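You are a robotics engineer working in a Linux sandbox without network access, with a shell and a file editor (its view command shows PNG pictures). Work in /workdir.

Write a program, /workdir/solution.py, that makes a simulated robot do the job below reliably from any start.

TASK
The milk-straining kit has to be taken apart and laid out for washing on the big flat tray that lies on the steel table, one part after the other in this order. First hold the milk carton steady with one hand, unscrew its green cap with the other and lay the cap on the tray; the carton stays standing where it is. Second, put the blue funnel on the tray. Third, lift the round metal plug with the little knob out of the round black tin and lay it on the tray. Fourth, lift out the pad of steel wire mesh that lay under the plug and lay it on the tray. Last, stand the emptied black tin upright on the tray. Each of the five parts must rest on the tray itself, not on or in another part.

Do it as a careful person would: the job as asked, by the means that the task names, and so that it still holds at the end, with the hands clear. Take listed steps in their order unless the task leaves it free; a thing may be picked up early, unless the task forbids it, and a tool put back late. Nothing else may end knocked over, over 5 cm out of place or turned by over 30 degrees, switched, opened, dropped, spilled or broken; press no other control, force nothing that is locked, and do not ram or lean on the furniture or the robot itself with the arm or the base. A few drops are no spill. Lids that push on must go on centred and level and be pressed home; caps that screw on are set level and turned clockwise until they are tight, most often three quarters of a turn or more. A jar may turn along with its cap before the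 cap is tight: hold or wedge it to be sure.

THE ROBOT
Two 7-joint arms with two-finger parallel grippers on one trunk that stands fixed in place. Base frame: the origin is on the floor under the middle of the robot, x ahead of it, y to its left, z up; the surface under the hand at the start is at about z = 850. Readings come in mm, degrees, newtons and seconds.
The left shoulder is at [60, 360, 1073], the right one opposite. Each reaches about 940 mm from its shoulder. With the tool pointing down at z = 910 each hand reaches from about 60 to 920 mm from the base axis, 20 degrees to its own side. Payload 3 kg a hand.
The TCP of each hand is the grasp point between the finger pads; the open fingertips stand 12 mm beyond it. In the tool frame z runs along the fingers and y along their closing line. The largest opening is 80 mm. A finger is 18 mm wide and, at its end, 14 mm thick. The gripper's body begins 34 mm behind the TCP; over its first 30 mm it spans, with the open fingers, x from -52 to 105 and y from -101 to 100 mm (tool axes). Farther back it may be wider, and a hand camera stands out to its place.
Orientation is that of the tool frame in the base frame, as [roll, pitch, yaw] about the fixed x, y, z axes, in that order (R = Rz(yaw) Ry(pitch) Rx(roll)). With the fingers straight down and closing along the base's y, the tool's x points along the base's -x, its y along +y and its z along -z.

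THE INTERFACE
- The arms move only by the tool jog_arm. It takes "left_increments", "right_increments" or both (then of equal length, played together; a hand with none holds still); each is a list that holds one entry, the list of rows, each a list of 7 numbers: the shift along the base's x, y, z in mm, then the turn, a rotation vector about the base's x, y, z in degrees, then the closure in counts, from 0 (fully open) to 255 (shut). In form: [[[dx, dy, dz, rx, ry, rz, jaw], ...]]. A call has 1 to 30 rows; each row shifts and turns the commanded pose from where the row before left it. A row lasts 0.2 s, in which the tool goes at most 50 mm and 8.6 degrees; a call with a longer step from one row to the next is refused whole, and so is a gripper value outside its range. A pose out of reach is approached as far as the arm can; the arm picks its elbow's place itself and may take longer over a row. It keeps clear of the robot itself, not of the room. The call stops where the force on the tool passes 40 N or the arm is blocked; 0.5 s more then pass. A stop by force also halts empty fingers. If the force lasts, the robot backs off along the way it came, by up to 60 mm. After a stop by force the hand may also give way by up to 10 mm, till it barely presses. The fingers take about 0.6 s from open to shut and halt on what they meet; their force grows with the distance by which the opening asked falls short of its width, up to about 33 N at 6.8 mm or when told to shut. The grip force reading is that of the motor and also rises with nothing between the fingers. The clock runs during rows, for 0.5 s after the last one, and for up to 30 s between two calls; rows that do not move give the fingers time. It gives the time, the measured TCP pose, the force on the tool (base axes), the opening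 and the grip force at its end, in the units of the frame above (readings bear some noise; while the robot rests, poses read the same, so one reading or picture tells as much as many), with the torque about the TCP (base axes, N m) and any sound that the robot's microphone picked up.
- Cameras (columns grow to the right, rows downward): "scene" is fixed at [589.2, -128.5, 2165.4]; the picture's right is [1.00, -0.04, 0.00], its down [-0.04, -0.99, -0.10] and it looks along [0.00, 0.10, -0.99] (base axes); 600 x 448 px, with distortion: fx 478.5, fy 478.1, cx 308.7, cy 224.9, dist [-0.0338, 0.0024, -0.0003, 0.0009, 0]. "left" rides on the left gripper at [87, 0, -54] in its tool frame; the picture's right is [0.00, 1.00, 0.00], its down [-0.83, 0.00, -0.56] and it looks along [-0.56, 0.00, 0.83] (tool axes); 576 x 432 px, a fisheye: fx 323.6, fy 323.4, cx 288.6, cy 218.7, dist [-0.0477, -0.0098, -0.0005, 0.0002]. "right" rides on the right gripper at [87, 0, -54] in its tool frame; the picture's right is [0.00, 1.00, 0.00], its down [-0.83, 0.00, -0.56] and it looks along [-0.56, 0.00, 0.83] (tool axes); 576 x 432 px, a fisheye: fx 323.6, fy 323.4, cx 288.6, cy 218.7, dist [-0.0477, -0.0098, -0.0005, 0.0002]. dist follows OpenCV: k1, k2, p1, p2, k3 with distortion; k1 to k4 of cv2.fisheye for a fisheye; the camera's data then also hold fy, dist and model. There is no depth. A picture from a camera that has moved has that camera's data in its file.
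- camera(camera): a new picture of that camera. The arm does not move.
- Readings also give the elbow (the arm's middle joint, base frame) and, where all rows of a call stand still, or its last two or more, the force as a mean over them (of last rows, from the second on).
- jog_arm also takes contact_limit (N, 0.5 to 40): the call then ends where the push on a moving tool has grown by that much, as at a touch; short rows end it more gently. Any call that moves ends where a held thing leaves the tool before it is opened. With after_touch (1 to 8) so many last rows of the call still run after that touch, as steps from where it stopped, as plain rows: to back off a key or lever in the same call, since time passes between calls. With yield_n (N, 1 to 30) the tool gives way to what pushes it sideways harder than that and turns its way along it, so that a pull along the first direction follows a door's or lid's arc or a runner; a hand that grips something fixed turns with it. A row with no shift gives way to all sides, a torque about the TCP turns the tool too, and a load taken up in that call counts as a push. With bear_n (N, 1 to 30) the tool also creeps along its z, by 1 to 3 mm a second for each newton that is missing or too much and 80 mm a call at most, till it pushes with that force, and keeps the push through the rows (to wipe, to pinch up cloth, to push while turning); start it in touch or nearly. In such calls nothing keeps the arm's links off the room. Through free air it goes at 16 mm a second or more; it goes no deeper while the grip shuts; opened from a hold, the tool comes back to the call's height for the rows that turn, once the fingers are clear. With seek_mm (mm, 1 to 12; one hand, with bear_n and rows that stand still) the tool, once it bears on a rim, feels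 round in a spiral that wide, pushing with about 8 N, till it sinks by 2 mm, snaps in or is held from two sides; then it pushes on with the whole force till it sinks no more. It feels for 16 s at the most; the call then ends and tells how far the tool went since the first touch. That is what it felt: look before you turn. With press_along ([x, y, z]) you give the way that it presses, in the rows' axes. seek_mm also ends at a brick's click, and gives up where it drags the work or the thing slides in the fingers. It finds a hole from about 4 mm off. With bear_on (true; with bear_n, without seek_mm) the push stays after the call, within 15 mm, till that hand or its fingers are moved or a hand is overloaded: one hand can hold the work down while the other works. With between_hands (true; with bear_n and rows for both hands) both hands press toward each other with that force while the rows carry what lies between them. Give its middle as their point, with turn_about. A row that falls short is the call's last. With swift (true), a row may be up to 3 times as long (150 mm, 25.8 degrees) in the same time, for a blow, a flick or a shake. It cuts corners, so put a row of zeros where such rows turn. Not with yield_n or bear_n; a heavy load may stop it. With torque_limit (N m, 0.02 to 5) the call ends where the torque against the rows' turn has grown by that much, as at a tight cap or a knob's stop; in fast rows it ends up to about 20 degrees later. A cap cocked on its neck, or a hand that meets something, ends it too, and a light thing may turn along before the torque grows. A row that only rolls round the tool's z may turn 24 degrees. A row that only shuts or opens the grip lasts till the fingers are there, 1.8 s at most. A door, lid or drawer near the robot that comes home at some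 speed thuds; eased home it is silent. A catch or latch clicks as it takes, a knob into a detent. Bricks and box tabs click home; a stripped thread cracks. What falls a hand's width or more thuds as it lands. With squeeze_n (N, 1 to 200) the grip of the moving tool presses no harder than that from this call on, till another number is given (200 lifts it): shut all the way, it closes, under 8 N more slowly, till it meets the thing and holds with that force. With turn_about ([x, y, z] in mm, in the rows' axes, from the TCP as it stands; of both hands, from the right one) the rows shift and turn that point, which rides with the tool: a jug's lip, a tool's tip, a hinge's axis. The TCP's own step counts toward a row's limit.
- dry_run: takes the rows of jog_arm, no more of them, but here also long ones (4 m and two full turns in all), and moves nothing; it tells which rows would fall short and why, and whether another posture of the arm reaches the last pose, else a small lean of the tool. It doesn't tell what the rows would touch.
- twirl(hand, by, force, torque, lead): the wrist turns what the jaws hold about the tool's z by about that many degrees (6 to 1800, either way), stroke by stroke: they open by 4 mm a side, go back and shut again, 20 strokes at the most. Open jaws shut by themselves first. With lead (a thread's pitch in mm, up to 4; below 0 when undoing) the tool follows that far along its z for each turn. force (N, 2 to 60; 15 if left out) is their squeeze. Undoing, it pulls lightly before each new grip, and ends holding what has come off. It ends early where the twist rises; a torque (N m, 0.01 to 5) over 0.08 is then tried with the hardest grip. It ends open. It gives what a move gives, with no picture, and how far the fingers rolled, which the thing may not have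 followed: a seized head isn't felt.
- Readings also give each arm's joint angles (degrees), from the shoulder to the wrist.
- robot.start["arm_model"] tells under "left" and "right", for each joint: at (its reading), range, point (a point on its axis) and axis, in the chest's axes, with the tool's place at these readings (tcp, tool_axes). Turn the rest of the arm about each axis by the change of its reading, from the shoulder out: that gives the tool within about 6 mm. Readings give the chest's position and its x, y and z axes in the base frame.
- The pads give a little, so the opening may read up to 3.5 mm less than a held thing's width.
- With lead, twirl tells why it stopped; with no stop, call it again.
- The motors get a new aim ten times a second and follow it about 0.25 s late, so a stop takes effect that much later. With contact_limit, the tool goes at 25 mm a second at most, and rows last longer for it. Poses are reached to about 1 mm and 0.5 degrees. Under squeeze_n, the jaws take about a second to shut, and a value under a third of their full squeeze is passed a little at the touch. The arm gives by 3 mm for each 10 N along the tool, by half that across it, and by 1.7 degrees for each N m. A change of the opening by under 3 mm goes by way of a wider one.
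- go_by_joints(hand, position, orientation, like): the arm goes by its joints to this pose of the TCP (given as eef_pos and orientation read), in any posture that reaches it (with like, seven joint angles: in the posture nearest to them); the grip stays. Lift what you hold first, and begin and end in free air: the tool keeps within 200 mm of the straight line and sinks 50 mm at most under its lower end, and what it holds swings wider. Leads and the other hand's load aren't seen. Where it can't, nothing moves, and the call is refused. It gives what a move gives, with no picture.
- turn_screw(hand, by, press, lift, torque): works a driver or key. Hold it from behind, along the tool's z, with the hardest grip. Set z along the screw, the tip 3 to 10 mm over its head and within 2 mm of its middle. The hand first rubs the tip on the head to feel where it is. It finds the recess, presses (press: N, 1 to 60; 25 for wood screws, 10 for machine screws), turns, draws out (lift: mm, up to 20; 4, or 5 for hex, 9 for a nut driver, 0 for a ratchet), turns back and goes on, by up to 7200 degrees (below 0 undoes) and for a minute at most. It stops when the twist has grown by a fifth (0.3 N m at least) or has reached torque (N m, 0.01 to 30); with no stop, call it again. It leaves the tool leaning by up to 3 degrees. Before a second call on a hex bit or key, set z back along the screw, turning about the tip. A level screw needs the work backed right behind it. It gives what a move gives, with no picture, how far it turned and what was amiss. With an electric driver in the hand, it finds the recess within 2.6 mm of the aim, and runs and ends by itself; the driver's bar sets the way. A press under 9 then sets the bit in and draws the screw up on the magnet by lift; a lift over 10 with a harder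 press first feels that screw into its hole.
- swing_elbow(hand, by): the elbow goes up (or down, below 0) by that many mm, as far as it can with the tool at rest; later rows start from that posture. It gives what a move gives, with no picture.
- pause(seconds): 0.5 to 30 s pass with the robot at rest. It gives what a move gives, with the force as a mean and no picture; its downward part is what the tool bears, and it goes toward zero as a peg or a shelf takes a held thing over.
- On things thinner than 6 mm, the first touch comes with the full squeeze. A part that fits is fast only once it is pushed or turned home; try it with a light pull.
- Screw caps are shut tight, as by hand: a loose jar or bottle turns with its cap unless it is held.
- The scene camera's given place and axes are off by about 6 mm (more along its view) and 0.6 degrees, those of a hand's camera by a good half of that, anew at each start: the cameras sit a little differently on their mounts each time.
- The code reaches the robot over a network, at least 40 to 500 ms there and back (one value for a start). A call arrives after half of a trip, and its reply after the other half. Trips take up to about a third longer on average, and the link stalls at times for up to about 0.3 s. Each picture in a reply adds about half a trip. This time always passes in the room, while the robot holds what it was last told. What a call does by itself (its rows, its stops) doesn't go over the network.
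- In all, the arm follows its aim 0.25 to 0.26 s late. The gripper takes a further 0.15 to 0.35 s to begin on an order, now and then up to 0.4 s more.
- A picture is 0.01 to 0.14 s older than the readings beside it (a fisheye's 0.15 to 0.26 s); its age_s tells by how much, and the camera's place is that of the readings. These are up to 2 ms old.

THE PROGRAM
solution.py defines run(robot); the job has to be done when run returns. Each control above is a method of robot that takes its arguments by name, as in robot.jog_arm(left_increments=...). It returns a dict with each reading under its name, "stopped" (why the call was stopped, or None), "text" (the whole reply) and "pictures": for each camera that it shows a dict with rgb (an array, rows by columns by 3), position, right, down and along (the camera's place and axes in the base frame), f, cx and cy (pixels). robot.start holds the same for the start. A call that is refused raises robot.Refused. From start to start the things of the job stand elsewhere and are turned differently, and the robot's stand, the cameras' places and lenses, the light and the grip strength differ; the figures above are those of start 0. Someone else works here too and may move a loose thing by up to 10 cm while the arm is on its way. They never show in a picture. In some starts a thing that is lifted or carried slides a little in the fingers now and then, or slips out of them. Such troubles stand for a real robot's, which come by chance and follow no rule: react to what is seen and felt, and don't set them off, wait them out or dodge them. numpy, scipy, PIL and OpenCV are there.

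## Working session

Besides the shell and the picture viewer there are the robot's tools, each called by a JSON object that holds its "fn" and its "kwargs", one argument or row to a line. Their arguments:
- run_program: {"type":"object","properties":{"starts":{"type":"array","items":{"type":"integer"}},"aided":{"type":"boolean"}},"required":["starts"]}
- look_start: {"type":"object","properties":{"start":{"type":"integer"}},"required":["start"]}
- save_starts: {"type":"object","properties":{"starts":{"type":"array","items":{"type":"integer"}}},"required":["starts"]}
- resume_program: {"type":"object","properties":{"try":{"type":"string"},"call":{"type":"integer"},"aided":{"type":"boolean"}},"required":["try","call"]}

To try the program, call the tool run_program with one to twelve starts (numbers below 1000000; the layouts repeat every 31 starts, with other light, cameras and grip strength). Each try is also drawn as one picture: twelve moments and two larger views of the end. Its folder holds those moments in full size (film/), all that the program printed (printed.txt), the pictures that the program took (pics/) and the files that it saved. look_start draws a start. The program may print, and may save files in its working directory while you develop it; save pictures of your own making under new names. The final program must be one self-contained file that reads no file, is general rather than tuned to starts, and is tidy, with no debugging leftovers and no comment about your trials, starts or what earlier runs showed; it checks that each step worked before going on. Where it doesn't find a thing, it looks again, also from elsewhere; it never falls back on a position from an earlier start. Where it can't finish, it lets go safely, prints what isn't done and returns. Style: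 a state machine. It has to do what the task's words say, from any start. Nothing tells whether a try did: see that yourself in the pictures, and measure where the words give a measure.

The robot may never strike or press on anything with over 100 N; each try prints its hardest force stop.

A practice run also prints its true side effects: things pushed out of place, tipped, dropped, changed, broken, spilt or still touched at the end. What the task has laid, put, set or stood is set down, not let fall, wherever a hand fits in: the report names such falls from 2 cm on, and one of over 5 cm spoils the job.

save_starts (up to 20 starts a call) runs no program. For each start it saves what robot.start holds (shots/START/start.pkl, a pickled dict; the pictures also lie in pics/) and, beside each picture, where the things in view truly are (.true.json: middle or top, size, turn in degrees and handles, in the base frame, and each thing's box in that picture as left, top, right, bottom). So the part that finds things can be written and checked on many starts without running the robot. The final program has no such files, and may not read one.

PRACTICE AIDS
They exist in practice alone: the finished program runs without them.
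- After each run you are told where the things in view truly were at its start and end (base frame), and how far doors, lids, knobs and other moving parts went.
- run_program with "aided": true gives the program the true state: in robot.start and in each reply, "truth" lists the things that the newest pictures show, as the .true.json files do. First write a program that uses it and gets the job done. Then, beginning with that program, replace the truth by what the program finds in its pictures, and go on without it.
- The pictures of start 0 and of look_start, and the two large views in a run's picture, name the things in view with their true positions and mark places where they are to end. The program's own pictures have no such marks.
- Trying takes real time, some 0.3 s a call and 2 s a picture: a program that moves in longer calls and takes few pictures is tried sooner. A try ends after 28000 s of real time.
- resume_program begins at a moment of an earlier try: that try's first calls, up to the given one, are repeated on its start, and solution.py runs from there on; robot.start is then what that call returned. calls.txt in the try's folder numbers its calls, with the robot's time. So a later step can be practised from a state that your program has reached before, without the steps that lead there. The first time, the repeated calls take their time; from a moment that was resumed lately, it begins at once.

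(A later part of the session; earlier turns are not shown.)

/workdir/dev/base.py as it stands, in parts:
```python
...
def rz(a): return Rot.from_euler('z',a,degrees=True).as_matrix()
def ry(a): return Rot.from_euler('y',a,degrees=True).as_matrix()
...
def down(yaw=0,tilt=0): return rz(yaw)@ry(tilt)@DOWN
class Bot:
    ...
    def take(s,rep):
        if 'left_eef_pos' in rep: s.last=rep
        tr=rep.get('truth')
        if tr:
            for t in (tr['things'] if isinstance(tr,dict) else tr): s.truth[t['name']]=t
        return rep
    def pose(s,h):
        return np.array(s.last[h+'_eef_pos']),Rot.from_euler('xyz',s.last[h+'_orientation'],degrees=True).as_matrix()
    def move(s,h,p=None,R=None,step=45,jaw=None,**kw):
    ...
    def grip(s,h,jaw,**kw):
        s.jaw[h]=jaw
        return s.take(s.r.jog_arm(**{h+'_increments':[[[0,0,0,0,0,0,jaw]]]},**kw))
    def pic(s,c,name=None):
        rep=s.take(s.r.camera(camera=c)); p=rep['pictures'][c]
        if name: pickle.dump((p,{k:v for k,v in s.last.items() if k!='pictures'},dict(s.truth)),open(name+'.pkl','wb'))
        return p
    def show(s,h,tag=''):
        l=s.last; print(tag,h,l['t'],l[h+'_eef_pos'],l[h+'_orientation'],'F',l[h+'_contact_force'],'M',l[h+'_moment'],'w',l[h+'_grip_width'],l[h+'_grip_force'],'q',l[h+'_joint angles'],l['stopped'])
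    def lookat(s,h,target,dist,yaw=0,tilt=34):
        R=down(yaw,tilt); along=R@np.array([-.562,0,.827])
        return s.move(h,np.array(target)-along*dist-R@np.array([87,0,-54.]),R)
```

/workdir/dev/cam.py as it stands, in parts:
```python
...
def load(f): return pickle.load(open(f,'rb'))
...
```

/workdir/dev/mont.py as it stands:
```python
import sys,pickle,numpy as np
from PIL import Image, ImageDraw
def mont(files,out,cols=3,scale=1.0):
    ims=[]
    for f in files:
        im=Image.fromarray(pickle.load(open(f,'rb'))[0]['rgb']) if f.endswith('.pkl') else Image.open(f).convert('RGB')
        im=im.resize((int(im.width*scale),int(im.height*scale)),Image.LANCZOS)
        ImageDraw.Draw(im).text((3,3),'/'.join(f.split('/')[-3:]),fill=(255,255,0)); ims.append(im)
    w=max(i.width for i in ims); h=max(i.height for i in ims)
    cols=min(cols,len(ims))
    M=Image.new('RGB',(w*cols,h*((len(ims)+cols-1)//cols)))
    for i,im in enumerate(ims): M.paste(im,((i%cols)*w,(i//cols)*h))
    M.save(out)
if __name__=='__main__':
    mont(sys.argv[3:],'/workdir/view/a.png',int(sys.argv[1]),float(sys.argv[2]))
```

View /workdir/view/a.png

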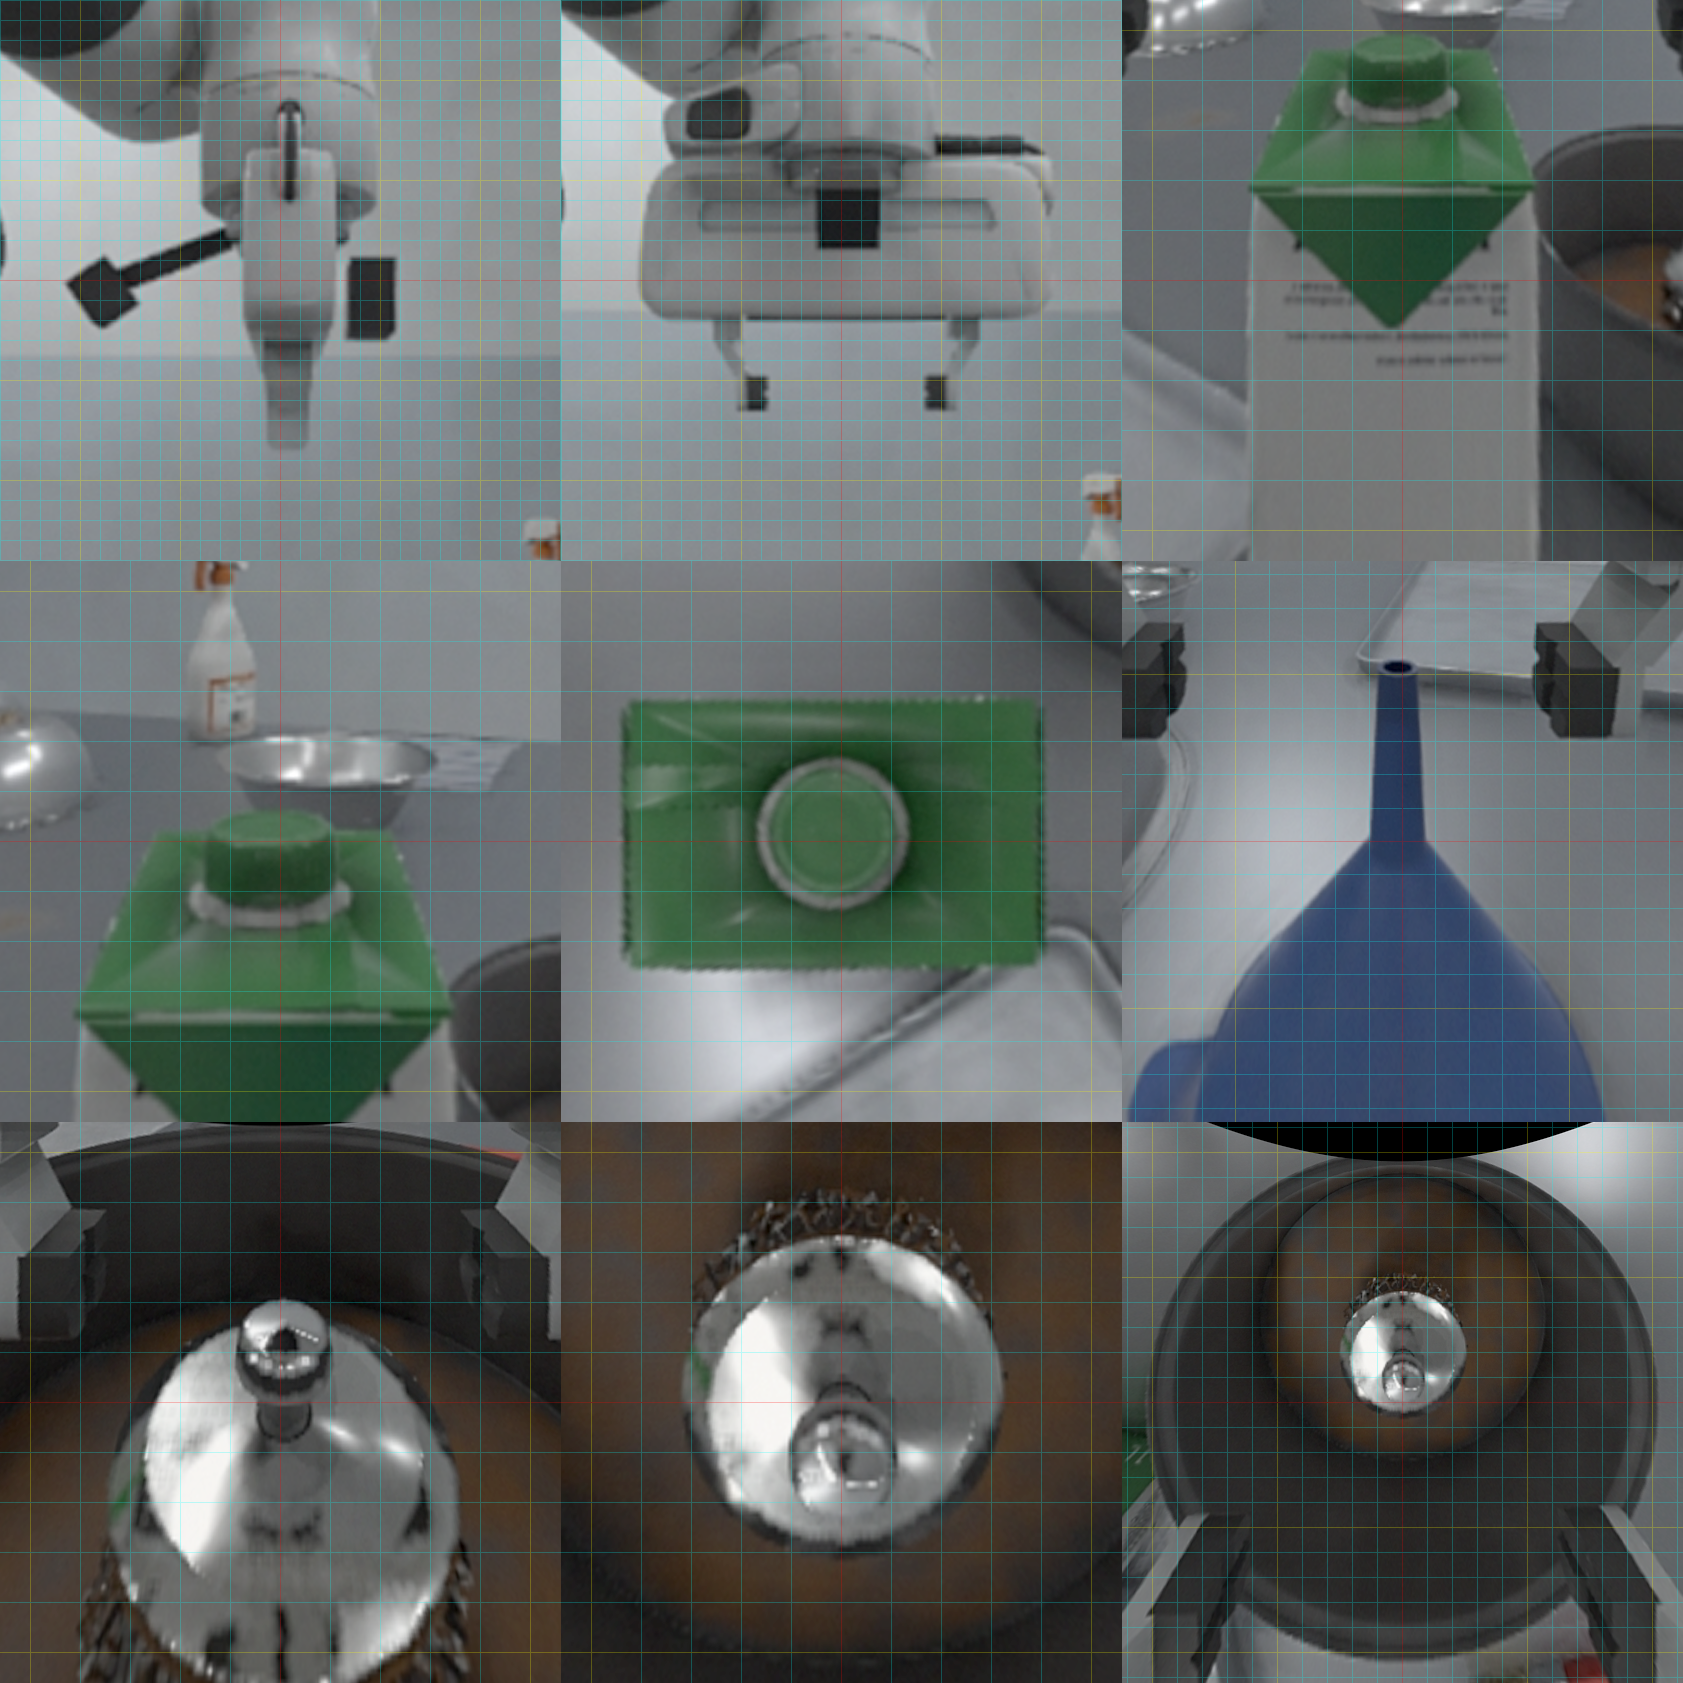

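```bash
cd /workdir; cat > dev/kin.py <<'EOF'
import numpy as np
from scipy.spatial.transform import Rotation as Rot
class Arm:
    def __init__(s,start,hand):
        m=start['arm_model'][hand]; C=np.array(start['chest axes'],float).T; o=np.array(start['chest position'],float)
        s.at=np.array(m['at']); s.lo,s.hi=np.array(m['range']).T
        s.point=np.array(m['point'])@C.T+o; a=np.array(m['axis'])@C.T; s.axis=a/np.linalg.norm(a,axis=1)[:,None]
        s.tcp=C@np.array(m['tcp'])+o; s.R=Rot.from_matrix(C@np.array(m['tool_axes']).T).as_matrix()
        s.side=1 if hand=='right' else -1
    def fk(s,q):
        q=np.atleast_2d(q); n=len(q); R=np.tile(np.eye(3),(n,1,1)); t=np.zeros((n,3)); P=[];A=[]
        for i in range(7):
            p=R@s.point[i]+t; a=R@s.axis[i]; P.append(p); A.append(a)
            Q=Rot.from_rotvec(a*np.radians(q[:,i]-s.at[i])[:,None]).as_matrix()
            R=Q@R; t=np.einsum('nij,nj->ni',Q,t-p)+p
        return R@s.tcp+t,R@s.R,np.stack(P,1),np.stack(A,1)
    def ik(s,p,R,q,its=40,centre=0.0):
        q=np.array(np.atleast_2d(q),float); mid=(s.lo+s.hi)/2; half=(s.hi-s.lo)/2
        for it in range(its+1):
            x,X,P,A=s.fk(q)
            e=np.concatenate([(p-x)/300,Rot.from_matrix(R@X.transpose(0,2,1)).as_rotvec()],1)
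            if it==its: break
            J=np.concatenate([np.cross(A,x[:,None]-P)/300,A],2).transpose(0,2,1)
            Ji=J.transpose(0,2,1)@np.linalg.inv(J@J.transpose(0,2,1)+2e-3*np.eye(6))
            u=(q-mid)/half; push=-np.sign(u)*np.clip((np.abs(q-mid)-(half-25))/25,0,1)*0.15*(it<its-6)
            d=np.einsum('nij,nj->ni',Ji,e-np.einsum('nij,nj->ni',J,push))+push
            d*=np.minimum(1,0.4/(np.abs(d).max(1,keepdims=True)+1e-9))
            q=np.clip(q+np.degrees(d),s.lo+1,s.hi-1)
        ok=np.linalg.norm(e,axis=1)<0.006
        return q,ok
    def margin(s,q): return np.minimum(q-s.lo,s.hi-q).min(-1)
EOF
cat > /tmp/t.py <<'EOF'
import sys,time,pickle; sys.path.insert(0,'dev')
from kin import *
from base import *
np.set_printoptions(precision=0,suppress=True,linewidth=150)
st=pickle.load(open('shots/0/start.pkl','rb'))
L,R=Arm(st,'left'),Arm(st,'right')
print(L.fk([8.3,-24.9,13.5,167.5,9.0,37.1,13.1])[0],[369.2,249.3,929.6])
print(R.fk([-8.7,-20.8,20.5,123.0,59.1,74.7,-94.9])[0],[498.8,-100.5,1249.5])
print(R.fk([27.0,32.4,11.5,59.6,15.5,115.2,41.7])[0],[516.5,45.1,1160.3])
rng=np.random.default_rng(0)
def side(head,pitch,up):
    z=rz(head)@ry(pitch)@[1,0,0]; x=rz(head)@ry(pitch)@[0,0,1 if up else -1]
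    return np.stack([x,np.cross(z,x),z],1)
for A,head in ((R,71),(L,251)):
  for up in (0,1):
    Rt=side(head,10,up); p=np.array([475,45,1012])-25*(rz(head)@[1,0,0])
    t=time.time(); q,ok=A.ik(p,Rt,rng.uniform(A.lo,A.hi,(60,7))*0.6+0.4*A.at); print(head,up,ok.sum(),time.time()-t)
    q=q[ok]; P=A.fk(q)[2]
    for i in np.argsort(-P[:,3,2])[:30:4]: print('  ',q[i],A.margin(q[i]).round(),P[i,3],P[i,4])
EOF
python3 /tmp/t.py
```

```text
[[370. 250. 930.]] [369.2, 249.3, 929.6]
[[ 499. -101. 1249.]] [498.8, -100.5, 1249.5]
[[ 517.   45. 1160.]] [516.5, 45.1, 1160.3]
71 0 34 0.03572273254394531
   [  92.    0.  -57.  144.  133.   53. -154.] 30.0 [ 128. -311. 1389.] [ 368. -146. 1126.]
   [  64.    0.  -30.  144.  133.   53. -154.] 30.0 [ 128. -312. 1389.] [ 369. -146. 1126.]
   [  11.    0.   24.  144.  133.   53. -154.] 30.0 [ 129. -313. 1389.] [ 369. -146. 1126.]
   [ -13.    0.   48.  144.  133.   53. -154.] 30.0 [ 130. -313. 1389.] [ 369. -146. 1126.]
   [ -52.    9.   87.  143.  132.   47. -160.] 31.0 [ 158. -351. 1384.] [ 377. -148. 1129.]
   [ -54.  -35.   89.  148.  143.   74. -133.] 21.0 [  24. -167. 1334.] [ 343. -141. 1107.]
   [ 127.  -94.  -99.  132. -153.   10.   55.] 5.0 [ 314. -563. 1040.] [ 466. -203.  999.]
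   [ 127.  -94.  -99.  132. -153.   10.   55.] 5.0 [ 314. -563. 1039.] [ 466. -203.  998.]
71 1 39 0.03467273712158203
   [ 75.   0. -40. 144. 133.  53.  26.] 30.0 [ 128. -311. 1389.] [ 369. -146. 1126.]
   [ 60.   0. -25. 144. 133.  53.  26.] 30.0 [ 128. -312. 1389.] [ 369. -146. 1126.]
   [ 36.   0.  -1. 144. 133.  53.  26.] 30.0 [ 129. -312. 1389.] [ 369. -146. 1126.]
   [  7.   0.  28. 144. 133.  53.  26.] 30.0 [ 129. -313. 1389.] [ 369. -146. 1126.]
   [ -5.   0.  39. 144. 133.  53.  26.] 30.0 [ 129. -313. 1389.] [ 369. -146. 1126.]
   [-22.   0.  57. 144. 133.  52.  26.] 30.0 [ 130. -314. 1389.] [ 369. -146. 1126.]
   [-49.   3.  84. 144. 132.  51.  24.] 30.0 [ 138. -325. 1388.] [ 371. -147. 1127.]
   [126.  38. -91. 148. 144.  76.  50.] 20.0 [  14. -154. 1322.] [ 340. -140. 1104.]
251 0 45 0.03410077095031738
   [  11.   11.    1.  131.   78.   86. -142.] 43.0 [ 199.  332. 1367.] [ 494.  268. 1116.]
   [   3.   11.    9.  131.   77.   85. -142.] 43.0 [ 201.  339. 1367.] [ 494.  268. 1116.]
   [  36.   12.  -25.  131.   81.   91. -143.] 43.0 [ 194.  306. 1366.] [ 495.  267. 1117.]
   [  50.   14.  -40.  130.   83.   94. -143.] 44.0 [ 190.  287. 1363.] [ 496.  267. 1117.]
   [  58.   16.  -48.  130.   85.   96. -143.] 44.0 [ 188.  274. 1361.] [ 496.  267. 1117.]
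   [ -39.   18.   53.  131.   70.   75. -139.] 43.0 [ 213.  398. 1359.] [ 492.  269. 1114.]
   [  76.   27.  -69.  130.   92.  108. -144.] 44.0 [ 177.  213. 1340.] [ 496.  267. 1118.]
   [ -64.   58.   84.  136.   32.   44. -117.] 38.0 [ 252.  572. 1231.] [ 473.  280. 1087.]
251 1 45 0.03452324867248535
   [ 17.  11.  -5. 131.  79.  87.  38.] 43.0 [ 198.  326. 1367.] [ 495.  268. 1116.]
   [ 27.  12. -16. 131.  80.  89.  38.] 43.0 [ 196.  315. 1367.] [ 495.  267. 1117.]
   [-17.  13.  30. 131.  75.  81.  39.] 43.0 [ 205.  361. 1366.] [ 493.  268. 1115.]
   [ 46.  14. -35. 130.  83.  93.  37.] 44.0 [ 191.  293. 1364.] [ 495.  267. 1117.]
   [-31.  15.  45. 131.  72.  78.  40.] 43.0 [ 210.  381. 1363.] [ 492.  269. 1114.]
   [-44.  20.  59. 132.  68.  72.  41.] 42.0 [ 216.  412. 1355.] [ 491.  270. 1113.]
   [-48.  23.  64. 132.  66.  70.  42.] 42.0 [ 219.  427. 1350.] [ 490.  270. 1112.]
   [-106.  -25.  114.  130.   91.  106.   36.] 44.0 [ 179.  223. 1345.] [ 496.  267. 1118.]
```

```bash
cd /workdir; cat >> dev/base.py <<'EOF'
def side(head,pitch,up):
    z=rz(head)@ry(pitch)@[1,0,0]; x=rz(head)@ry(pitch)@[0,0,1 if up else -1]
    return np.stack([x,np.cross(z,x),z],1)
def rpy(R): return [float(v) for v in Rot.from_matrix(R).as_euler('xyz',degrees=True)]
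def extra(rep):
    print('   >>',[l for l in rep['text'].split('\n') if not l.startswith(('left_','right_','chest','t:'))])
def tr(b,*names):
    b.pic('scene')
    for n in names:
        t=b.truth.get(n); print('   T',n,t and (t['centre'],t['yaw'],t['tilt'],t['foot_top_z']))
EOF
cat dev/base.py dev/kin.py > solution.py; cat >> solution.py <<'EOF'
def run(robot):
    b=Bot(robot); T=b.truth; L=Arm(robot.start,'left')
    cap=np.array(T['lid']['centre'])
    b.move('right',[cap[0],cap[1]-60,1220],down(71))
    Rh=side(251,10,0); p=np.array([475,45,1012])-25*(rz(251)@[1,0,0]); pre=p-70*Rh[:,2]
    q,ok=L.ik(pre+[0,0,150],Rh,[11,11,1,131,78,86,-142]); print(q,ok)
    rep=b.take(robot.go_by_joints(hand='left',position=[float(v) for v in pre+[0,0,150]],orientation=rpy(Rh),like=[float(v) for v in q[0]])); extra(rep); b.show('left')
    b.move('left',pre,Rh); b.show('left'); b.pic('left','pre')
    b.move('left',p,Rh,contact_limit=4); b.show('left'); b.pic('left','in')
    rep=b.grip('left',255,squeeze_n=25); extra(rep); b.show('left'); tr(b,'long life milk carton','lid')
    b.move('right',[cap[0],cap[1],1110],down(71)); b.show('right'); b.pic('right','over')
    b.move('right',[cap[0],cap[1],1058],down(71),contact_limit=5,jaw=100); b.show('right'); b.pic('right','at')
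    for i in range(4):
        rep=b.take(robot.twirl(hand='right',by=-720,force=30,torque=1.0,lead=-3)); extra(rep); b.show('right'); b.show('left'); tr(b,'long life milk carton','lid')
        if b.last['right_grip_force']>5: break
    b.jaw['right']=255
    b.pic('right','off')
    b.move('right',b.pose('right')[0]+[0,0,50]); b.show('right'); b.pic('right','lift'); tr(b,'lid')
    b.grip('left',0); b.move('left',pre,Rh); b.move('left',pre+[0,0,150],Rh); b.show('left')
    b.move('right',[700,-150,1110],down(0)); b.move('right',[700,-150,885],down(0)); b.show('right'); b.pic('right','capover')
    rep=b.move('right',[700,-150,855],down(0),contact_limit=3,step=3); extra(rep); b.show('right'); tr(b,'lid')
    b.grip('right',100); b.move('right',[700,-150,950]); tr(b,'lid'); b.pic('right','capdown')
    rep=b.take(robot.go_by_joints(hand='left',position=[400,280,1150],orientation=rpy(down(0)),like=[3,-20,5,120,2,79,8])); extra(rep); b.show('left')
EOF
```

```text
(no output)
```

{"fn": "run_program", "kwargs": {
  "starts": [0],
  "aided": true
}}

```text
start 0: the program ran to its end; ended at 70 s after 34 calls; force stops 0; side effects: none; picture: runs/005_start0/film.png
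truly, at the start (base frame, mm): long life milk carton middle [475.0, 45.0, 951.0], turned 71.0 degrees; funnel middle [364.0, -254.0, 912.0], turned -91.0 degrees; baking tray middle [872.0, 0.0, 860.0], turned 14.0 degrees; plug middle [370.0, 250.0, 902.0], turned -90.0 degrees; steel scourer middle [370.0, 250.0, 871.0], turned -90.0 degrees; cake tin middle [370.0, 250.0, 887.0], turned -90.0 degrees; lid middle [475.0, 45.0, 1051.0], turned 71.0 degrees; pastry brush middle [620.0, 400.0, 855.0], turned -78.0 degrees
truly, at the end (base frame, mm): long life milk carton middle [475.0, 45.0, 951.0], turned 71.0 degrees; funnel middle [364.0, -254.0, 912.0], turned -91.0 degrees; baking tray middle [872.0, 0.0, 860.0], turned 14.0 degrees; plug middle [370.0, 250.0, 902.0], turned -90.0 degrees; steel scourer middle [370.0, 250.0, 871.0], turned -90.0 degrees; cake tin middle [370.0, 250.0, 887.0], turned -90.0 degrees; lid middle [526.0, -71.0, 855.0], turned 107.0 degrees; pastry brush middle [620.0, 400.0, 855.0], turned -78.0 degrees
.0, -260.0]"]
 left 13.2 [483.1, 69.1, 1010.8] [179.9, 80.0, 70.9] F [0.2, -0.3, 0.9] M [-0.09, 0.02, -0.02] w 60.2 23.0 q [13.1, 11.3, -1.2, 130.7, 78.4, 86.6, -142.2] None
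   T long life milk carton ([475.0, 45.0, 952.0], 71.0, 0, [850.0, 1053.0])
   T lid ([475.0, 45.0, 1051.0], 71.0, 0, [1045.0, 1057.0])
 right 14.6 [475.4, 44.0, 1109.8] [-180.0, 0.1, -109.0] F [-0.9, 0.5, -1.0] M [0.04, -0.04, -0.01] w 80.2 0.1 q [29.0, 4.2, 15.7, 107.7, -1.1, 68.2, -25.9] None
 right 17.4 [475.4, 44.6, 1056.7] [179.7, 0.1, -109.0] F [-0.6, -0.1, -0.2] M [0.03, -0.05, 0.0] w 48.9 0.1 q [28.9, 6.5, 15.8, 112.8, -1.6, 61.0, -25.6] None
   >> ['fingers rolled: -340.0', 'strokes: 3', 'stopped: it has come off its thread and is still held']
 right 40.0 [476.1, 44.9, 1065.5] [179.8, 0.0, 51.3] F [-0.6, 0.4, 0.1] M [-0.01, 0.0, 0.02] w 26.0 33.1 q [18.7, 6.5, 26.4, 112.0, -3.5, 62.2, -184.7] it has come off its thread and is still held
 left 40.0 [483.3, 69.0, 1010.8] [179.9, 80.0, 70.9] F [0.5, -1.1, 0.5] M [0.02, -0.04, -0.01] w 60.2 22.7 q [13.1, 11.3, -1.2, 130.6, 78.4, 86.6, -142.2] it has come off its thread and is still held
   T long life milk carton ([475.0, 45.0, 951.0], 71.0, 0, [850.0, 1053.0])
   T lid ([476.0, 45.0, 1060.0], 52.0, 0, [1054.0, 1065.0])
 right 41.4 [476.1, 45.0, 1115.3] [179.8, 0.1, 51.3] F [0.8, 0.5, -0.8] M [-0.01, 0.03, -0.01] w 26.0 33.4 q [18.5, 4.5, 26.6, 106.9, -2.3, 69.1, -185.5] None
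   T lid ([476.0, 45.0, 1109.0], 52.0, 0, [1104.0, 1115.0])
 left 45.5 [505.4, 132.2, 1170.6] [-174.2, 79.6, 76.7] F [-0.2, 0.5, -13.7] M [0.23, 0.48, -0.02] w 80.0 0.0 q [7.4, -1.9, -4.7, 124.0, 72.2, 98.0, -123.8] None
 right 50.6 [566.0, -35.9, 1107.7] [179.1, 1.1, 103.7] F [0.7, 0.8, 0.1] M [-0.02, 0.02, -0.02] w 26.0 32.7 q [-22.2, 90.6, 121.3, 97.2, -87.9, 121.6, -208.6] None
   >> ['right hand out of reach, approached as far as the arm can: row 4 (row 4: joint 2, 7 at its end (1 is at the shoulder); short by 4.0 mm and 1.0 degrees)', "right joints allow a turn about the tool's z of: [330.0, 0.0]"]
 right 63.6 [564.7, -61.2, 1067.7] [-177.9, -0.4, 103.2] F [0.4, -0.7, 0.1] M [-0.03, 0.02, -0.03] w 26.0 33.5 q [-26.4, 96.6, 120.5, 102.0, -88.2, 121.8, -208.4] None
   T lid ([565.0, -61.0, 1062.0], 104.0, 2, [1056.0, 1068.0])
   T lid ([526.0, -71.0, 855.0], 107.0, 180, [850.0, 861.0])
   >> []
 left 69.9 [400.1, 279.9, 1150.0] [-179.9, -0.2, 179.9] F [-0.4, -0.3, 0.3] M [0.04, -0.05, 0.05] w 80.1 0.1 q [-14.1, -41.5, 21.5, 142.1, 14.4, 77.9, -0.9] None
```

```bash
cd /workdir; head -12 runs/005_start0/printed.txt; cat runs/005_start0/calls.txt | tr '\n' ';'; D=runs/005_start0; python3 dev/mont.py 3 0.9 $D/{pre,in,over,at,off,lift}.pkl; ls $D/film
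```

```text
[[   6.08921623   -2.0647792    -3.68745675  123.90410341   72.48744825
    98.40242834 -124.57122256]] [ True]
   >> []
 left 6.3 [505.9, 134.3, 1174.7] [-179.4, 80.1, 71.6] F [-0.2, 0.1, 0.2] M [0.03, 0.02, 0.0] w 80.1 0.1 q [8.9, -2.0, -6.5, 123.8, 72.5, 98.4, -124.4] None
 left 7.8 [503.6, 134.1, 1024.9] [179.4, 80.1, 70.4] F [-0.7, -0.1, -0.1] M [0.03, -0.01, 0.01] w 80.1 0.0 q [8.7, 11.4, -5.6, 128.1, 72.3, 93.3, -141.6] None
 left 11.4 [483.5, 68.8, 1010.7] [-179.8, 80.0, 71.2] F [0.6, -0.6, -0.3] M [-0.01, 0.01, 0.01] w 80.1 0.1 q [13.1, 11.3, -1.2, 130.6, 78.4, 86.6, -142.2] None
   >> ["left joints allow a turn about the tool's z of: [60.0, -260.0]"]
 left 13.2 [483.1, 69.1, 1010.8] [179.9, 80.0, 70.9] F [0.2, -0.3, 0.9] M [-0.09, 0.02, -0.02] w 60.2 23.0 q [13.1, 11.3, -1.2, 130.7, 78.4, 86.6, -142.2] None
   T long life milk carton ([475.0, 45.0, 952.0], 71.0, 0, [850.0, 1053.0])
   T lid ([475.0, 45.0, 1051.0], 71.0, 0, [1045.0, 1057.0])
 right 14.6 [475.4, 44.0, 1109.8] [-180.0, 0.1, -109.0] F [-0.9, 0.5, -1.0] M [0.04, -0.04, -0.01] w 80.2 0.1 q [29.0, 4.2, 15.7, 107.7, -1.1, 68.2, -25.9] None
 right 17.4 [475.4, 44.6, 1056.7] [179.7, 0.1, -109.0] F [-0.6, -0.1, -0.2] M [0.03, -0.05, 0.0] w 48.9 0.1 q [28.9, 6.5, 15.8, 112.8, -1.6, 61.0, -25.6] None
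1 2.4 s jog_arm;2 6.3 s go_by_joints;3 7.8 s jog_arm;4 7.9 s camera;5 11.4 s jog_arm;6 11.5 s camera;7 13.2 s jog_arm;8 13.3 s camera;9 14.6 s jog_arm;10 14.7 s camera;11 17.4 s jog_arm;12 17.6 s camera;13 40.0 s twirl;14 40.2 s camera;15 40.3 s camera;16 41.4 s jog_arm;17 41.5 s camera;18 41.8 s camera;19 43.0 s jog_arm;20 44.0 s jog_arm;21 45.5 s jog_arm;22 49.7 s jog_arm;23 50.6 s jog_arm;24 50.7 s camera;25 57.0 s jog_arm;26 60.8 s jog_arm;27 62.2 s jog_arm;28 63.6 s jog_arm;29 63.8 s camera;30 65.0 s jog_arm;31 65.9 s jog_arm;32 66.0 s camera;33 66.2 s camera;34 69.9 s go_by_joints;00_0s.png
01_6s.png
02_11s.png
03_13s.png
04_40s.png
05_40s.png
06_50s.png
07_57s.png
08_62s.png
09_64s.png
10_66s.png
11_70s.png
```

View /workdir/view/a.png

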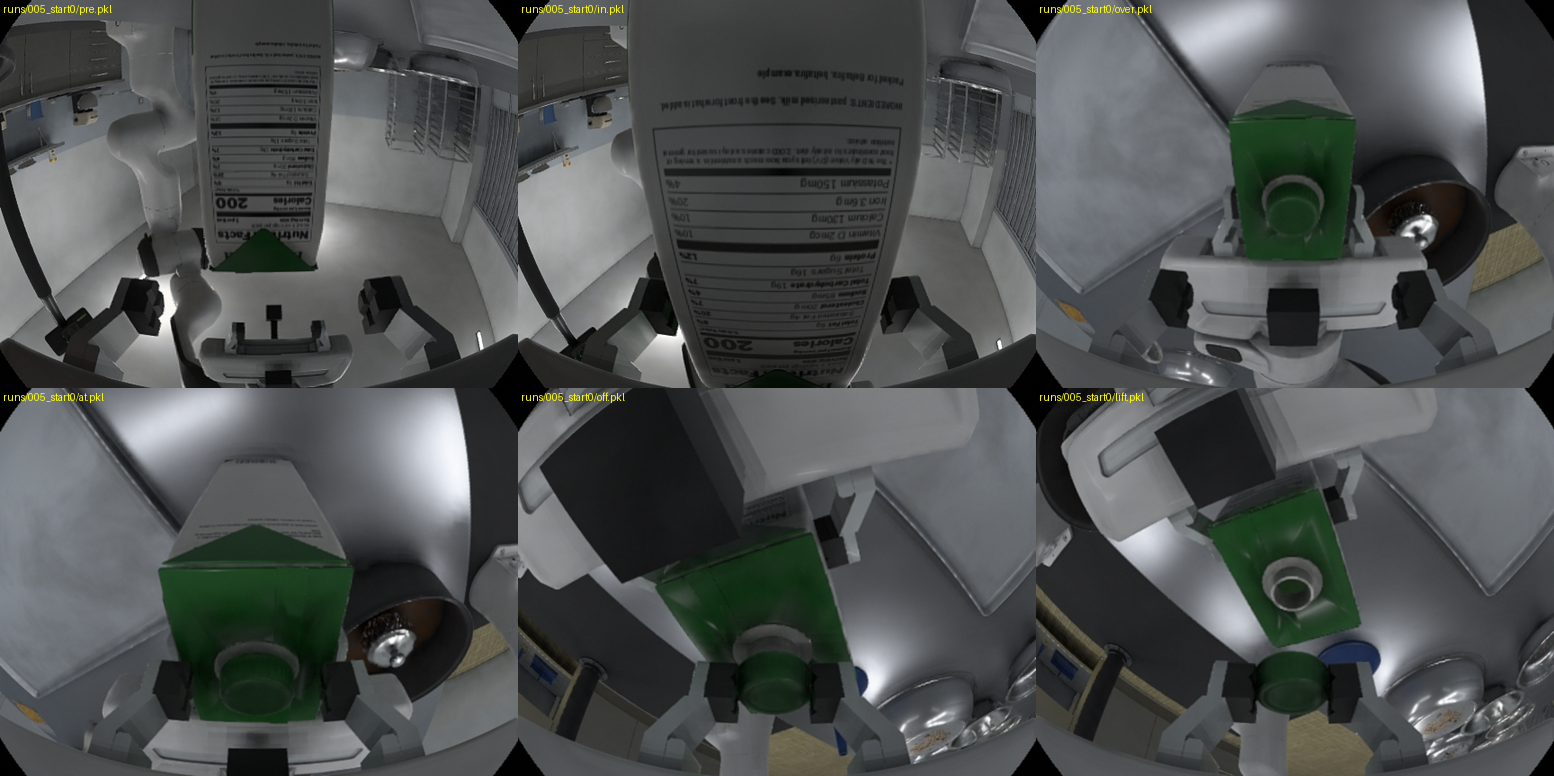

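View /workdir/runs/005_start0/film.png

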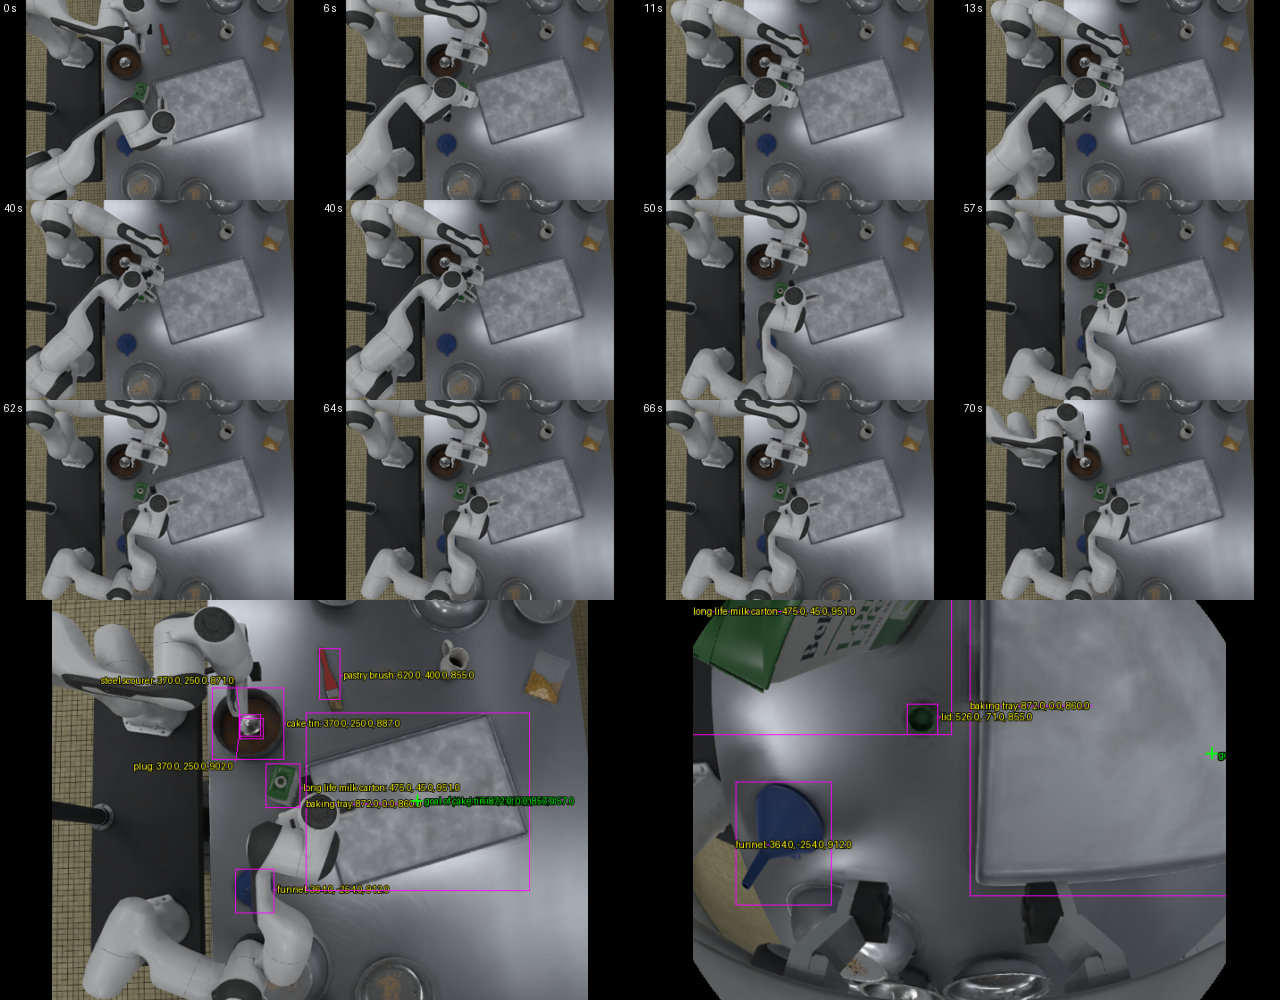

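```bash
cd /workdir; cat dev/base.py dev/kin.py > solution.py; cat >> solution.py <<'EOF'
def run(robot):
    b=Bot(robot); T=b.truth
    def put(h,x,y,z,name,yaw=0,lim=3):
        b.move(h,[x,y,b.pose(h)[0][2]],down(yaw),step=30); b.move(h,[x,y,z+25]); b.show(h,'above'); b.pic(h,name[:4]+'_over'); tr(b,name)
        rep=b.move(h,[x,y,z-15],contact_limit=lim,step=2); extra(rep); b.show(h,'down'); tr(b,name)
        b.grip(h,0); b.move(h,b.pose(h)[0]+[0,0,100]); tr(b,name); b.pic(h,name[:4]+'_down')
    h='right'
    b.move(h,[364,-244,1020],down(0)); b.move(h,[364,-244,955]); extra(b.grip(h,255,squeeze_n=200)); b.show(h,'funnel'); b.pic(h,'funn_grip')
    b.move(h,[364,-244,1020]); b.take(robot.pause(seconds=1)); b.show(h,'lifted'); tr(b,'funnel')
    b.move(h,[600,-244,1020]); put(h,760,-150,958,'funnel'); b.move(h,[500,-350,1200])
    h='left'
    b.move(h,[370,250,960],down(0)); b.move(h,[370,250,912],contact_limit=4,jaw=100); b.show(h); extra(b.grip(h,255)); b.show(h,'plug'); b.pic(h,'plug_grip')
    b.move(h,[370,250,1000]); b.take(robot.pause(seconds=1)); b.show(h,'lifted'); tr(b,'plug','steel scourer')
    b.move(h,[640,250,1000]); put(h,870,120,880,'plug')
    b.move(h,[640,250,1000]);b.move(h,[370,250,1000]); b.pic(h,'sc1'); b.lookat(h,[370,250,880],200); b.pic(h,'sc0'); b.move(h,[370,250,930],down(0)); b.pic(h,'sc2')
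    rep=b.move(h,[370,250,865],contact_limit=4,step=3); extra(rep); b.show(h,'deep'); b.pic(h,'sc3'); tr(b,'steel scourer','cake tin')
    b.move(h,b.pose(h)[0]+[0,0,1.5]); extra(b.grip(h,255)); b.show(h,'scourer'); b.pic(h,'sc4'); tr(b,'steel scourer')
    b.move(h,[370,250,1000],step=20); b.take(robot.pause(seconds=1)); b.show(h,'lifted'); tr(b,'steel scourer'); b.pic(h,'sc5')
    b.move(h,[640,250,1000]); put(h,900,0,885,'steel scourer')
    b.move(h,[640,250,1000]); b.move(h,[370,350,1000]); b.pic(h,'tin0')
    b.move(h,[370,350,900],contact_limit=4,jaw=100); extra(b.grip(h,255)); b.show(h,'tin');b.pic(h,'tin1'); tr(b,'cake tin')
    b.move(h,[370,350,960],step=10); b.take(robot.pause(seconds=1)); b.show(h,'lifted'); tr(b,'cake tin'); b.pic(h,'tin2')
    b.move(h,[700,350,960],step=30); put(h,720,120,903,'cake tin',lim=2)
EOF
```

```text
(no output)
```

{"fn": "run_program", "kwargs": {
  "starts": [0],
  "aided": true
}}

```text
start 0: the program ran to its end; ended at 115 s after 93 calls; force stops 0; side effects: sink drain1 plug was dropped, not set down; plug was let fall 8 cm into its place; picture: runs/006_start0/film.png
truly, at the start (base frame, mm): long life milk carton middle [475.0, 45.0, 951.0], turned 71.0 degrees; funnel middle [364.0, -254.0, 912.0], turned -91.0 degrees; baking tray middle [872.0, 0.0, 860.0], turned 14.0 degrees; plug middle [370.0, 250.0, 902.0], turned -90.0 degrees; steel scourer middle [370.0, 250.0, 871.0], turned -90.0 degrees; cake tin middle [370.0, 250.0, 887.0], turned -90.0 degrees; lid middle [475.0, 45.0, 1051.0], turned 71.0 degrees; pastry brush middle [620.0, 400.0, 855.0], turned -78.0 degrees
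truly, at the end (base frame, mm): long life milk carton middle [475.0, 45.0, 951.0], turned 71.0 degrees; funnel middle [759.0, -160.0, 916.0], turned -91.0 degrees; baking tray middle [872.0, 0.0, 860.0], turned 14.0 degrees; plug middle [833.0, 137.0, 867.0], turned -90.0 degrees; steel scourer middle [720.0, 16.0, 875.0], turned -105.0 degrees; cake tin middle [720.0, 20.0, 891.0], turned -90.0 degrees; lid middle [475.0, 45.0, 1051.0], turned 71.0 degrees; deep steel basin middle [452.0, -490.0, 889.0], turned -90.0 degrees; pastry brush middle [620.0, 400.0, 855.0], turned -78.0 degrees; syrup jug middle [1000.0, 430.0, 900.0], turned 110.0 degrees
 held thing left the tool; the commanded pose is now the measured one
lifted left 71.1 [369.0, 249.0, 912.4] [-179.8, -0.1, -179.8] F [1.1, 0.3, -0.7] M [0.01, 0.0, -0.02] w 0.0 25.8 q [16.2, -21.2, 4.2, 168.3, 3.3, 32.9, 17.5] None
   T steel scourer ([371.0, 245.0, 871.0], -104.0, 0, [854.0, 889.0])
above left 77.9 [807.9, 88.1, 998.1] [-179.7, 0.1, -179.8] F [0.6, 0.3, 0.3] M [0.02, -0.02, -0.01] w 0.0 26.0 q [19.3, 64.3, 2.1, 27.7, -1.7, 87.8, 20.5] None
   T steel scourer ([371.0, 245.0, 871.0], -104.0, 0, [854.0, 889.0])
   >> ["left joints allow a turn about the tool's z of: [0.0, 0.0]"]
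down left 83.5 [810.9, 81.1, 982.1] [-179.6, 0.8, -179.8] F [0.6, 0.0, -0.4] M [0.01, 0.0, 0.01] w 0.0 25.3 q [19.9, 64.8, 1.4, 29.4, -1.2, 85.0, 20.8] None
   T steel scourer ([371.0, 245.0, 871.0], -104.0, 0, [854.0, 889.0])
   T steel scourer ([371.0, 245.0, 871.0], -104.0, 0, [854.0, 889.0])
   >> ["left joints allow a turn about the tool's z of: [250.0, -160.0]"]
tin left 97.1 [369.8, 347.3, 901.0] [-179.7, 0.8, -179.9] F [0.2, -0.5, 0.0] M [0.11, -0.01, -0.06] w 4.4 33.5 q [7.2, -22.8, -6.3, 172.4, -4.5, 29.6, 5.3] None
   T cake tin ([370.0, 250.0, 887.0], -90.0, 0, [850.0, 925.0])
lifted left 100.9 [368.1, 351.8, 960.5] [-179.6, 0.7, -179.8] F [-0.1, -1.1, -4.6] M [0.42, -0.02, -0.01] w 4.4 33.3 q [6.4, -34.8, -6.0, 169.7, -4.4, 44.4, 4.8] None
   T cake tin ([369.0, 254.0, 946.0], -90.0, 0, [908.0, 985.0])
above left 107.5 [718.8, 119.5, 928.6] [-179.9, 0.2, 179.7] F [0.6, 0.3, -4.1] M [0.4, 0.01, 0.01] w 4.4 33.4 q [21.6, 35.0, -2.0, 89.4, 1.4, 55.3, 18.9] None
   T cake tin ([718.0, 22.0, 913.0], -90.0, 1, [873.0, 953.0])
STOP stopped in row 15 (left hand): the force on the tool changed by as much as was asked; the commanded pose now lies on the row's line, as far along as the tool got
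   >> ["left joints allow a turn about the tool's z of: [250.0, -120.0]", "stopped in row 15 (left hand): the force on the tool changed by as much as was asked; the commanded pose now lies on the row's line, as far along as the tool got"]
down left 111.5 [720.2, 118.9, 905.1] [-179.6, 0.3, 179.7] F [0.1, -0.3, -3.5] M [0.38, -0.01, 0.0] w 4.4 33.3 q [21.5, 37.1, -1.8, 89.7, 1.7, 52.8, 18.7] stopped in row 15 (left hand): the force on the tool changed by as much as was asked; the commanded pose now lies on the row's line, as far along as the tool got
   T cake tin ([720.0, 21.0, 891.0], -90.0, 0, [854.0, 929.0])
   T cake tin ([720.0, 20.0, 891.0], -90.0, 0, [854.0, 929.0])
```

```bash
cd /workdir; D=$(ls -d runs/* | tail -1); sed 's/ q \[.*\]//' $D/printed.txt | grep -v "^   >> \[\"[a-z]* joints allow" | head -48; python3 dev/mont.py 4 0.8 $D/{funn_grip,funn_over,plug_grip,plug_down,sc0,sc1,sc3,sc4,sc5,stee_down,tin1,tin2}.pkl
```

```text
funnel right 5.0 [364.8, -244.6, 954.5] [-180.0, 0.0, -180.0] F [-0.1, -0.6, 0.1] M [0.01, 0.04, 0.0] w 16.2 33.3 None
lifted right 7.9 [364.3, -244.6, 1019.8] [-180.0, 0.0, -180.0] F [0.2, -0.2, 0.2] M [0.03, 0.02, -0.01] w 16.2 32.8 None
   T funnel ([363.0, -255.0, 978.0], -91.0, 0, [915.0, 1041.0])
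above right 14.4 [760.3, -148.9, 982.0] [-180.0, 0.0, -180.0] F [0.0, 0.0, -0.6] M [0.01, 0.0, 0.01] w 16.2 32.7 None
   T funnel ([759.0, -159.0, 940.0], -91.0, 0, [877.0, 1003.0])
STOP stopped in row 14 (right hand): the force on the tool changed by as much as was asked; the commanded pose now lies on the row's line, as far along as the tool got
down right 18.2 [759.6, -150.2, 958.6] [179.7, 0.0, -180.0] F [0.0, 2.1, 1.1] M [0.21, 0.02, -0.03] w 16.2 33.3 stopped in row 14 (right hand): the force on the tool changed by as much as was asked; the commanded pose now lies on the row's line, as far along as the tool got
   T funnel ([759.0, -160.0, 917.0], -91.0, 0, [854.0, 980.0])
   T funnel ([759.0, -160.0, 916.0], -91.0, 0, [854.0, 979.0])
 left 28.7 [369.4, 248.4, 912.3] [-180.0, 0.0, 180.0] F [-0.2, 0.2, -0.2] M [-0.01, -0.01, 0.03] w 49.1 0.1 None
plug left 30.4 [369.4, 248.4, 912.4] [-180.0, 0.0, 180.0] F [0.9, 0.6, -0.1] M [-0.01, 0.0, -0.01] w 19.8 33.2 None
lifted left 33.2 [370.7, 250.4, 999.0] [-180.0, 0.0, 180.0] F [0.0, 0.6, -0.8] M [-0.02, -0.02, -0.01] w 19.8 32.2 None
   T plug ([371.0, 251.0, 989.0], -90.0, 0, [976.0, 1003.0])
   T steel scourer ([370.0, 249.0, 871.0], -90.0, 0, [854.0, 889.0])
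above left 38.5 [825.7, 144.0, 997.2] [-180.0, 0.1, 180.0] F [0.9, -0.3, -1.0] M [0.03, 0.04, 0.03] w 19.8 33.0 None
   T plug ([826.0, 144.0, 987.0], -90.0, 0, [973.0, 1001.0])
   >> ['left hand out of reach, approached as far as the arm can: row 7 (row 7: the arm is stretched; short by 3.0 mm and 0.0 degrees)', "left joints allow a turn about the tool's z of: [230.0, -100.0]"]
down left 46.0 [831.9, 137.1, 953.0] [-179.9, 0.4, 180.0] F [-1.1, 0.5, -0.2] M [0.01, 0.0, -0.01] w 19.8 33.2 None
   T plug ([833.0, 137.0, 943.0], -90.0, 0, [929.0, 957.0])
   T plug ([833.0, 137.0, 867.0], -90.0, 0, [854.0, 881.0])
STOP stopped in row 18 (left hand): the force on the tool changed by as much as was asked; the commanded pose now lies on the row's line, as far along as the tool got
deep left 63.7 [371.2, 248.6, 883.7] [-179.5, 0.0, -179.9] F [0.4, -0.1, 1.2] M [-0.04, -0.02, -0.03] w 80.1 0.0 stopped in row 18 (left hand): the force on the tool changed by as much as was asked; the commanded pose now lies on the row's line, as far along as the tool got
   T steel scourer ([370.0, 248.0, 871.0], -90.0, 0, [854.0, 889.0])
   T cake tin ([370.0, 250.0, 887.0], -90.0, 0, [850.0, 925.0])
scourer left 67.9 [372.8, 247.7, 890.7] [-179.6, 0.1, 180.0] F [-0.1, -1.8, 15.5] M [-0.14, 0.02, 0.12] w 34.3 32.3 None
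   T steel scourer ([371.0, 246.0, 871.0], -104.0, 4, [850.0, 892.0])
STOP stopped in row 3 (left hand): the held thing left the tool; the commanded pose is now the measured one
lifted left 71.1 [369.0, 249.0, 912.4] [-179.8, -0.1, -179.8] F [1.1, 0.3, -0.7] M [0.01, 0.0, -0.02] w 0.0 25.8 None
   T steel scourer ([371.0, 245.0, 871.0], -104.0, 0, [854.0, 889.0])
above left 77.9 [807.9, 88.1, 998.1] [-179.7, 0.1, -179.8] F [0.6, 0.3, 0.3] M [0.02, -0.02, -0.01] w 0.0 26.0 None
   T steel scourer ([371.0, 245.0, 871.0], -104.0, 0, [854.0, 889.0])
down left 83.5 [810.9, 81.1, 982.1] [-179.6, 0.8, -179.8] F [0.6, 0.0, -0.4] M [0.01, 0.0, 0.01] w 0.0 25.3 None
   T steel scourer ([371.0, 245.0, 871.0], -104.0, 0, [854.0, 889.0])
   T steel scourer ([371.0, 245.0, 871.0], -104.0, 0, [854.0, 889.0])
tin left 97.1 [369.8, 347.3, 901.0] [-179.7, 0.8, -179.9] F [0.2, -0.5, 0.0] M [0.11, -0.01, -0.06] w 4.4 33.5 None
   T cake tin ([370.0, 250.0, 887.0], -90.0, 0, [850.0, 925.0])
lifted left 100.9 [368.1, 351.8, 960.5] [-179.6, 0.7, -179.8] F [-0.1, -1.1, -4.6] M [0.42, -0.02, -0.01] w 4.4 33.3 None
   T cake tin ([369.0, 254.0, 946.0], -90.0, 0, [908.0, 985.0])
above left 107.5 [718.8, 119.5, 928.6] [-179.9, 0.2, 179.7] F [0.6, 0.3, -4.1] M [0.4, 0.01, 0.01] w 4.4 33.4 None
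   T cake tin ([718.0, 22.0, 913.0], -90.0, 1, [873.0, 953.0])
STOP stopped in row 15 (left hand): the force on the tool changed by as much as was asked; the commanded pose now lies on the row's line, as far along as the tool got
down left 111.5 [720.2, 118.9, 905.1] [-179.6, 0.3, 179.7] F [0.1, -0.3, -3.5] M [0.38, -0.01, 0.0] w 4.4 33.3 stopped in row 15 (left hand): the force on the tool changed by as much as was asked; the commanded pose now lies on the row's line, as far along as the tool got
   T cake tin ([720.0, 21.0, 891.0], -90.0, 0, [854.0, 929.0])
   T cake tin ([720.0, 20.0, 891.0], -90.0, 0, [854.0, 929.0])
```

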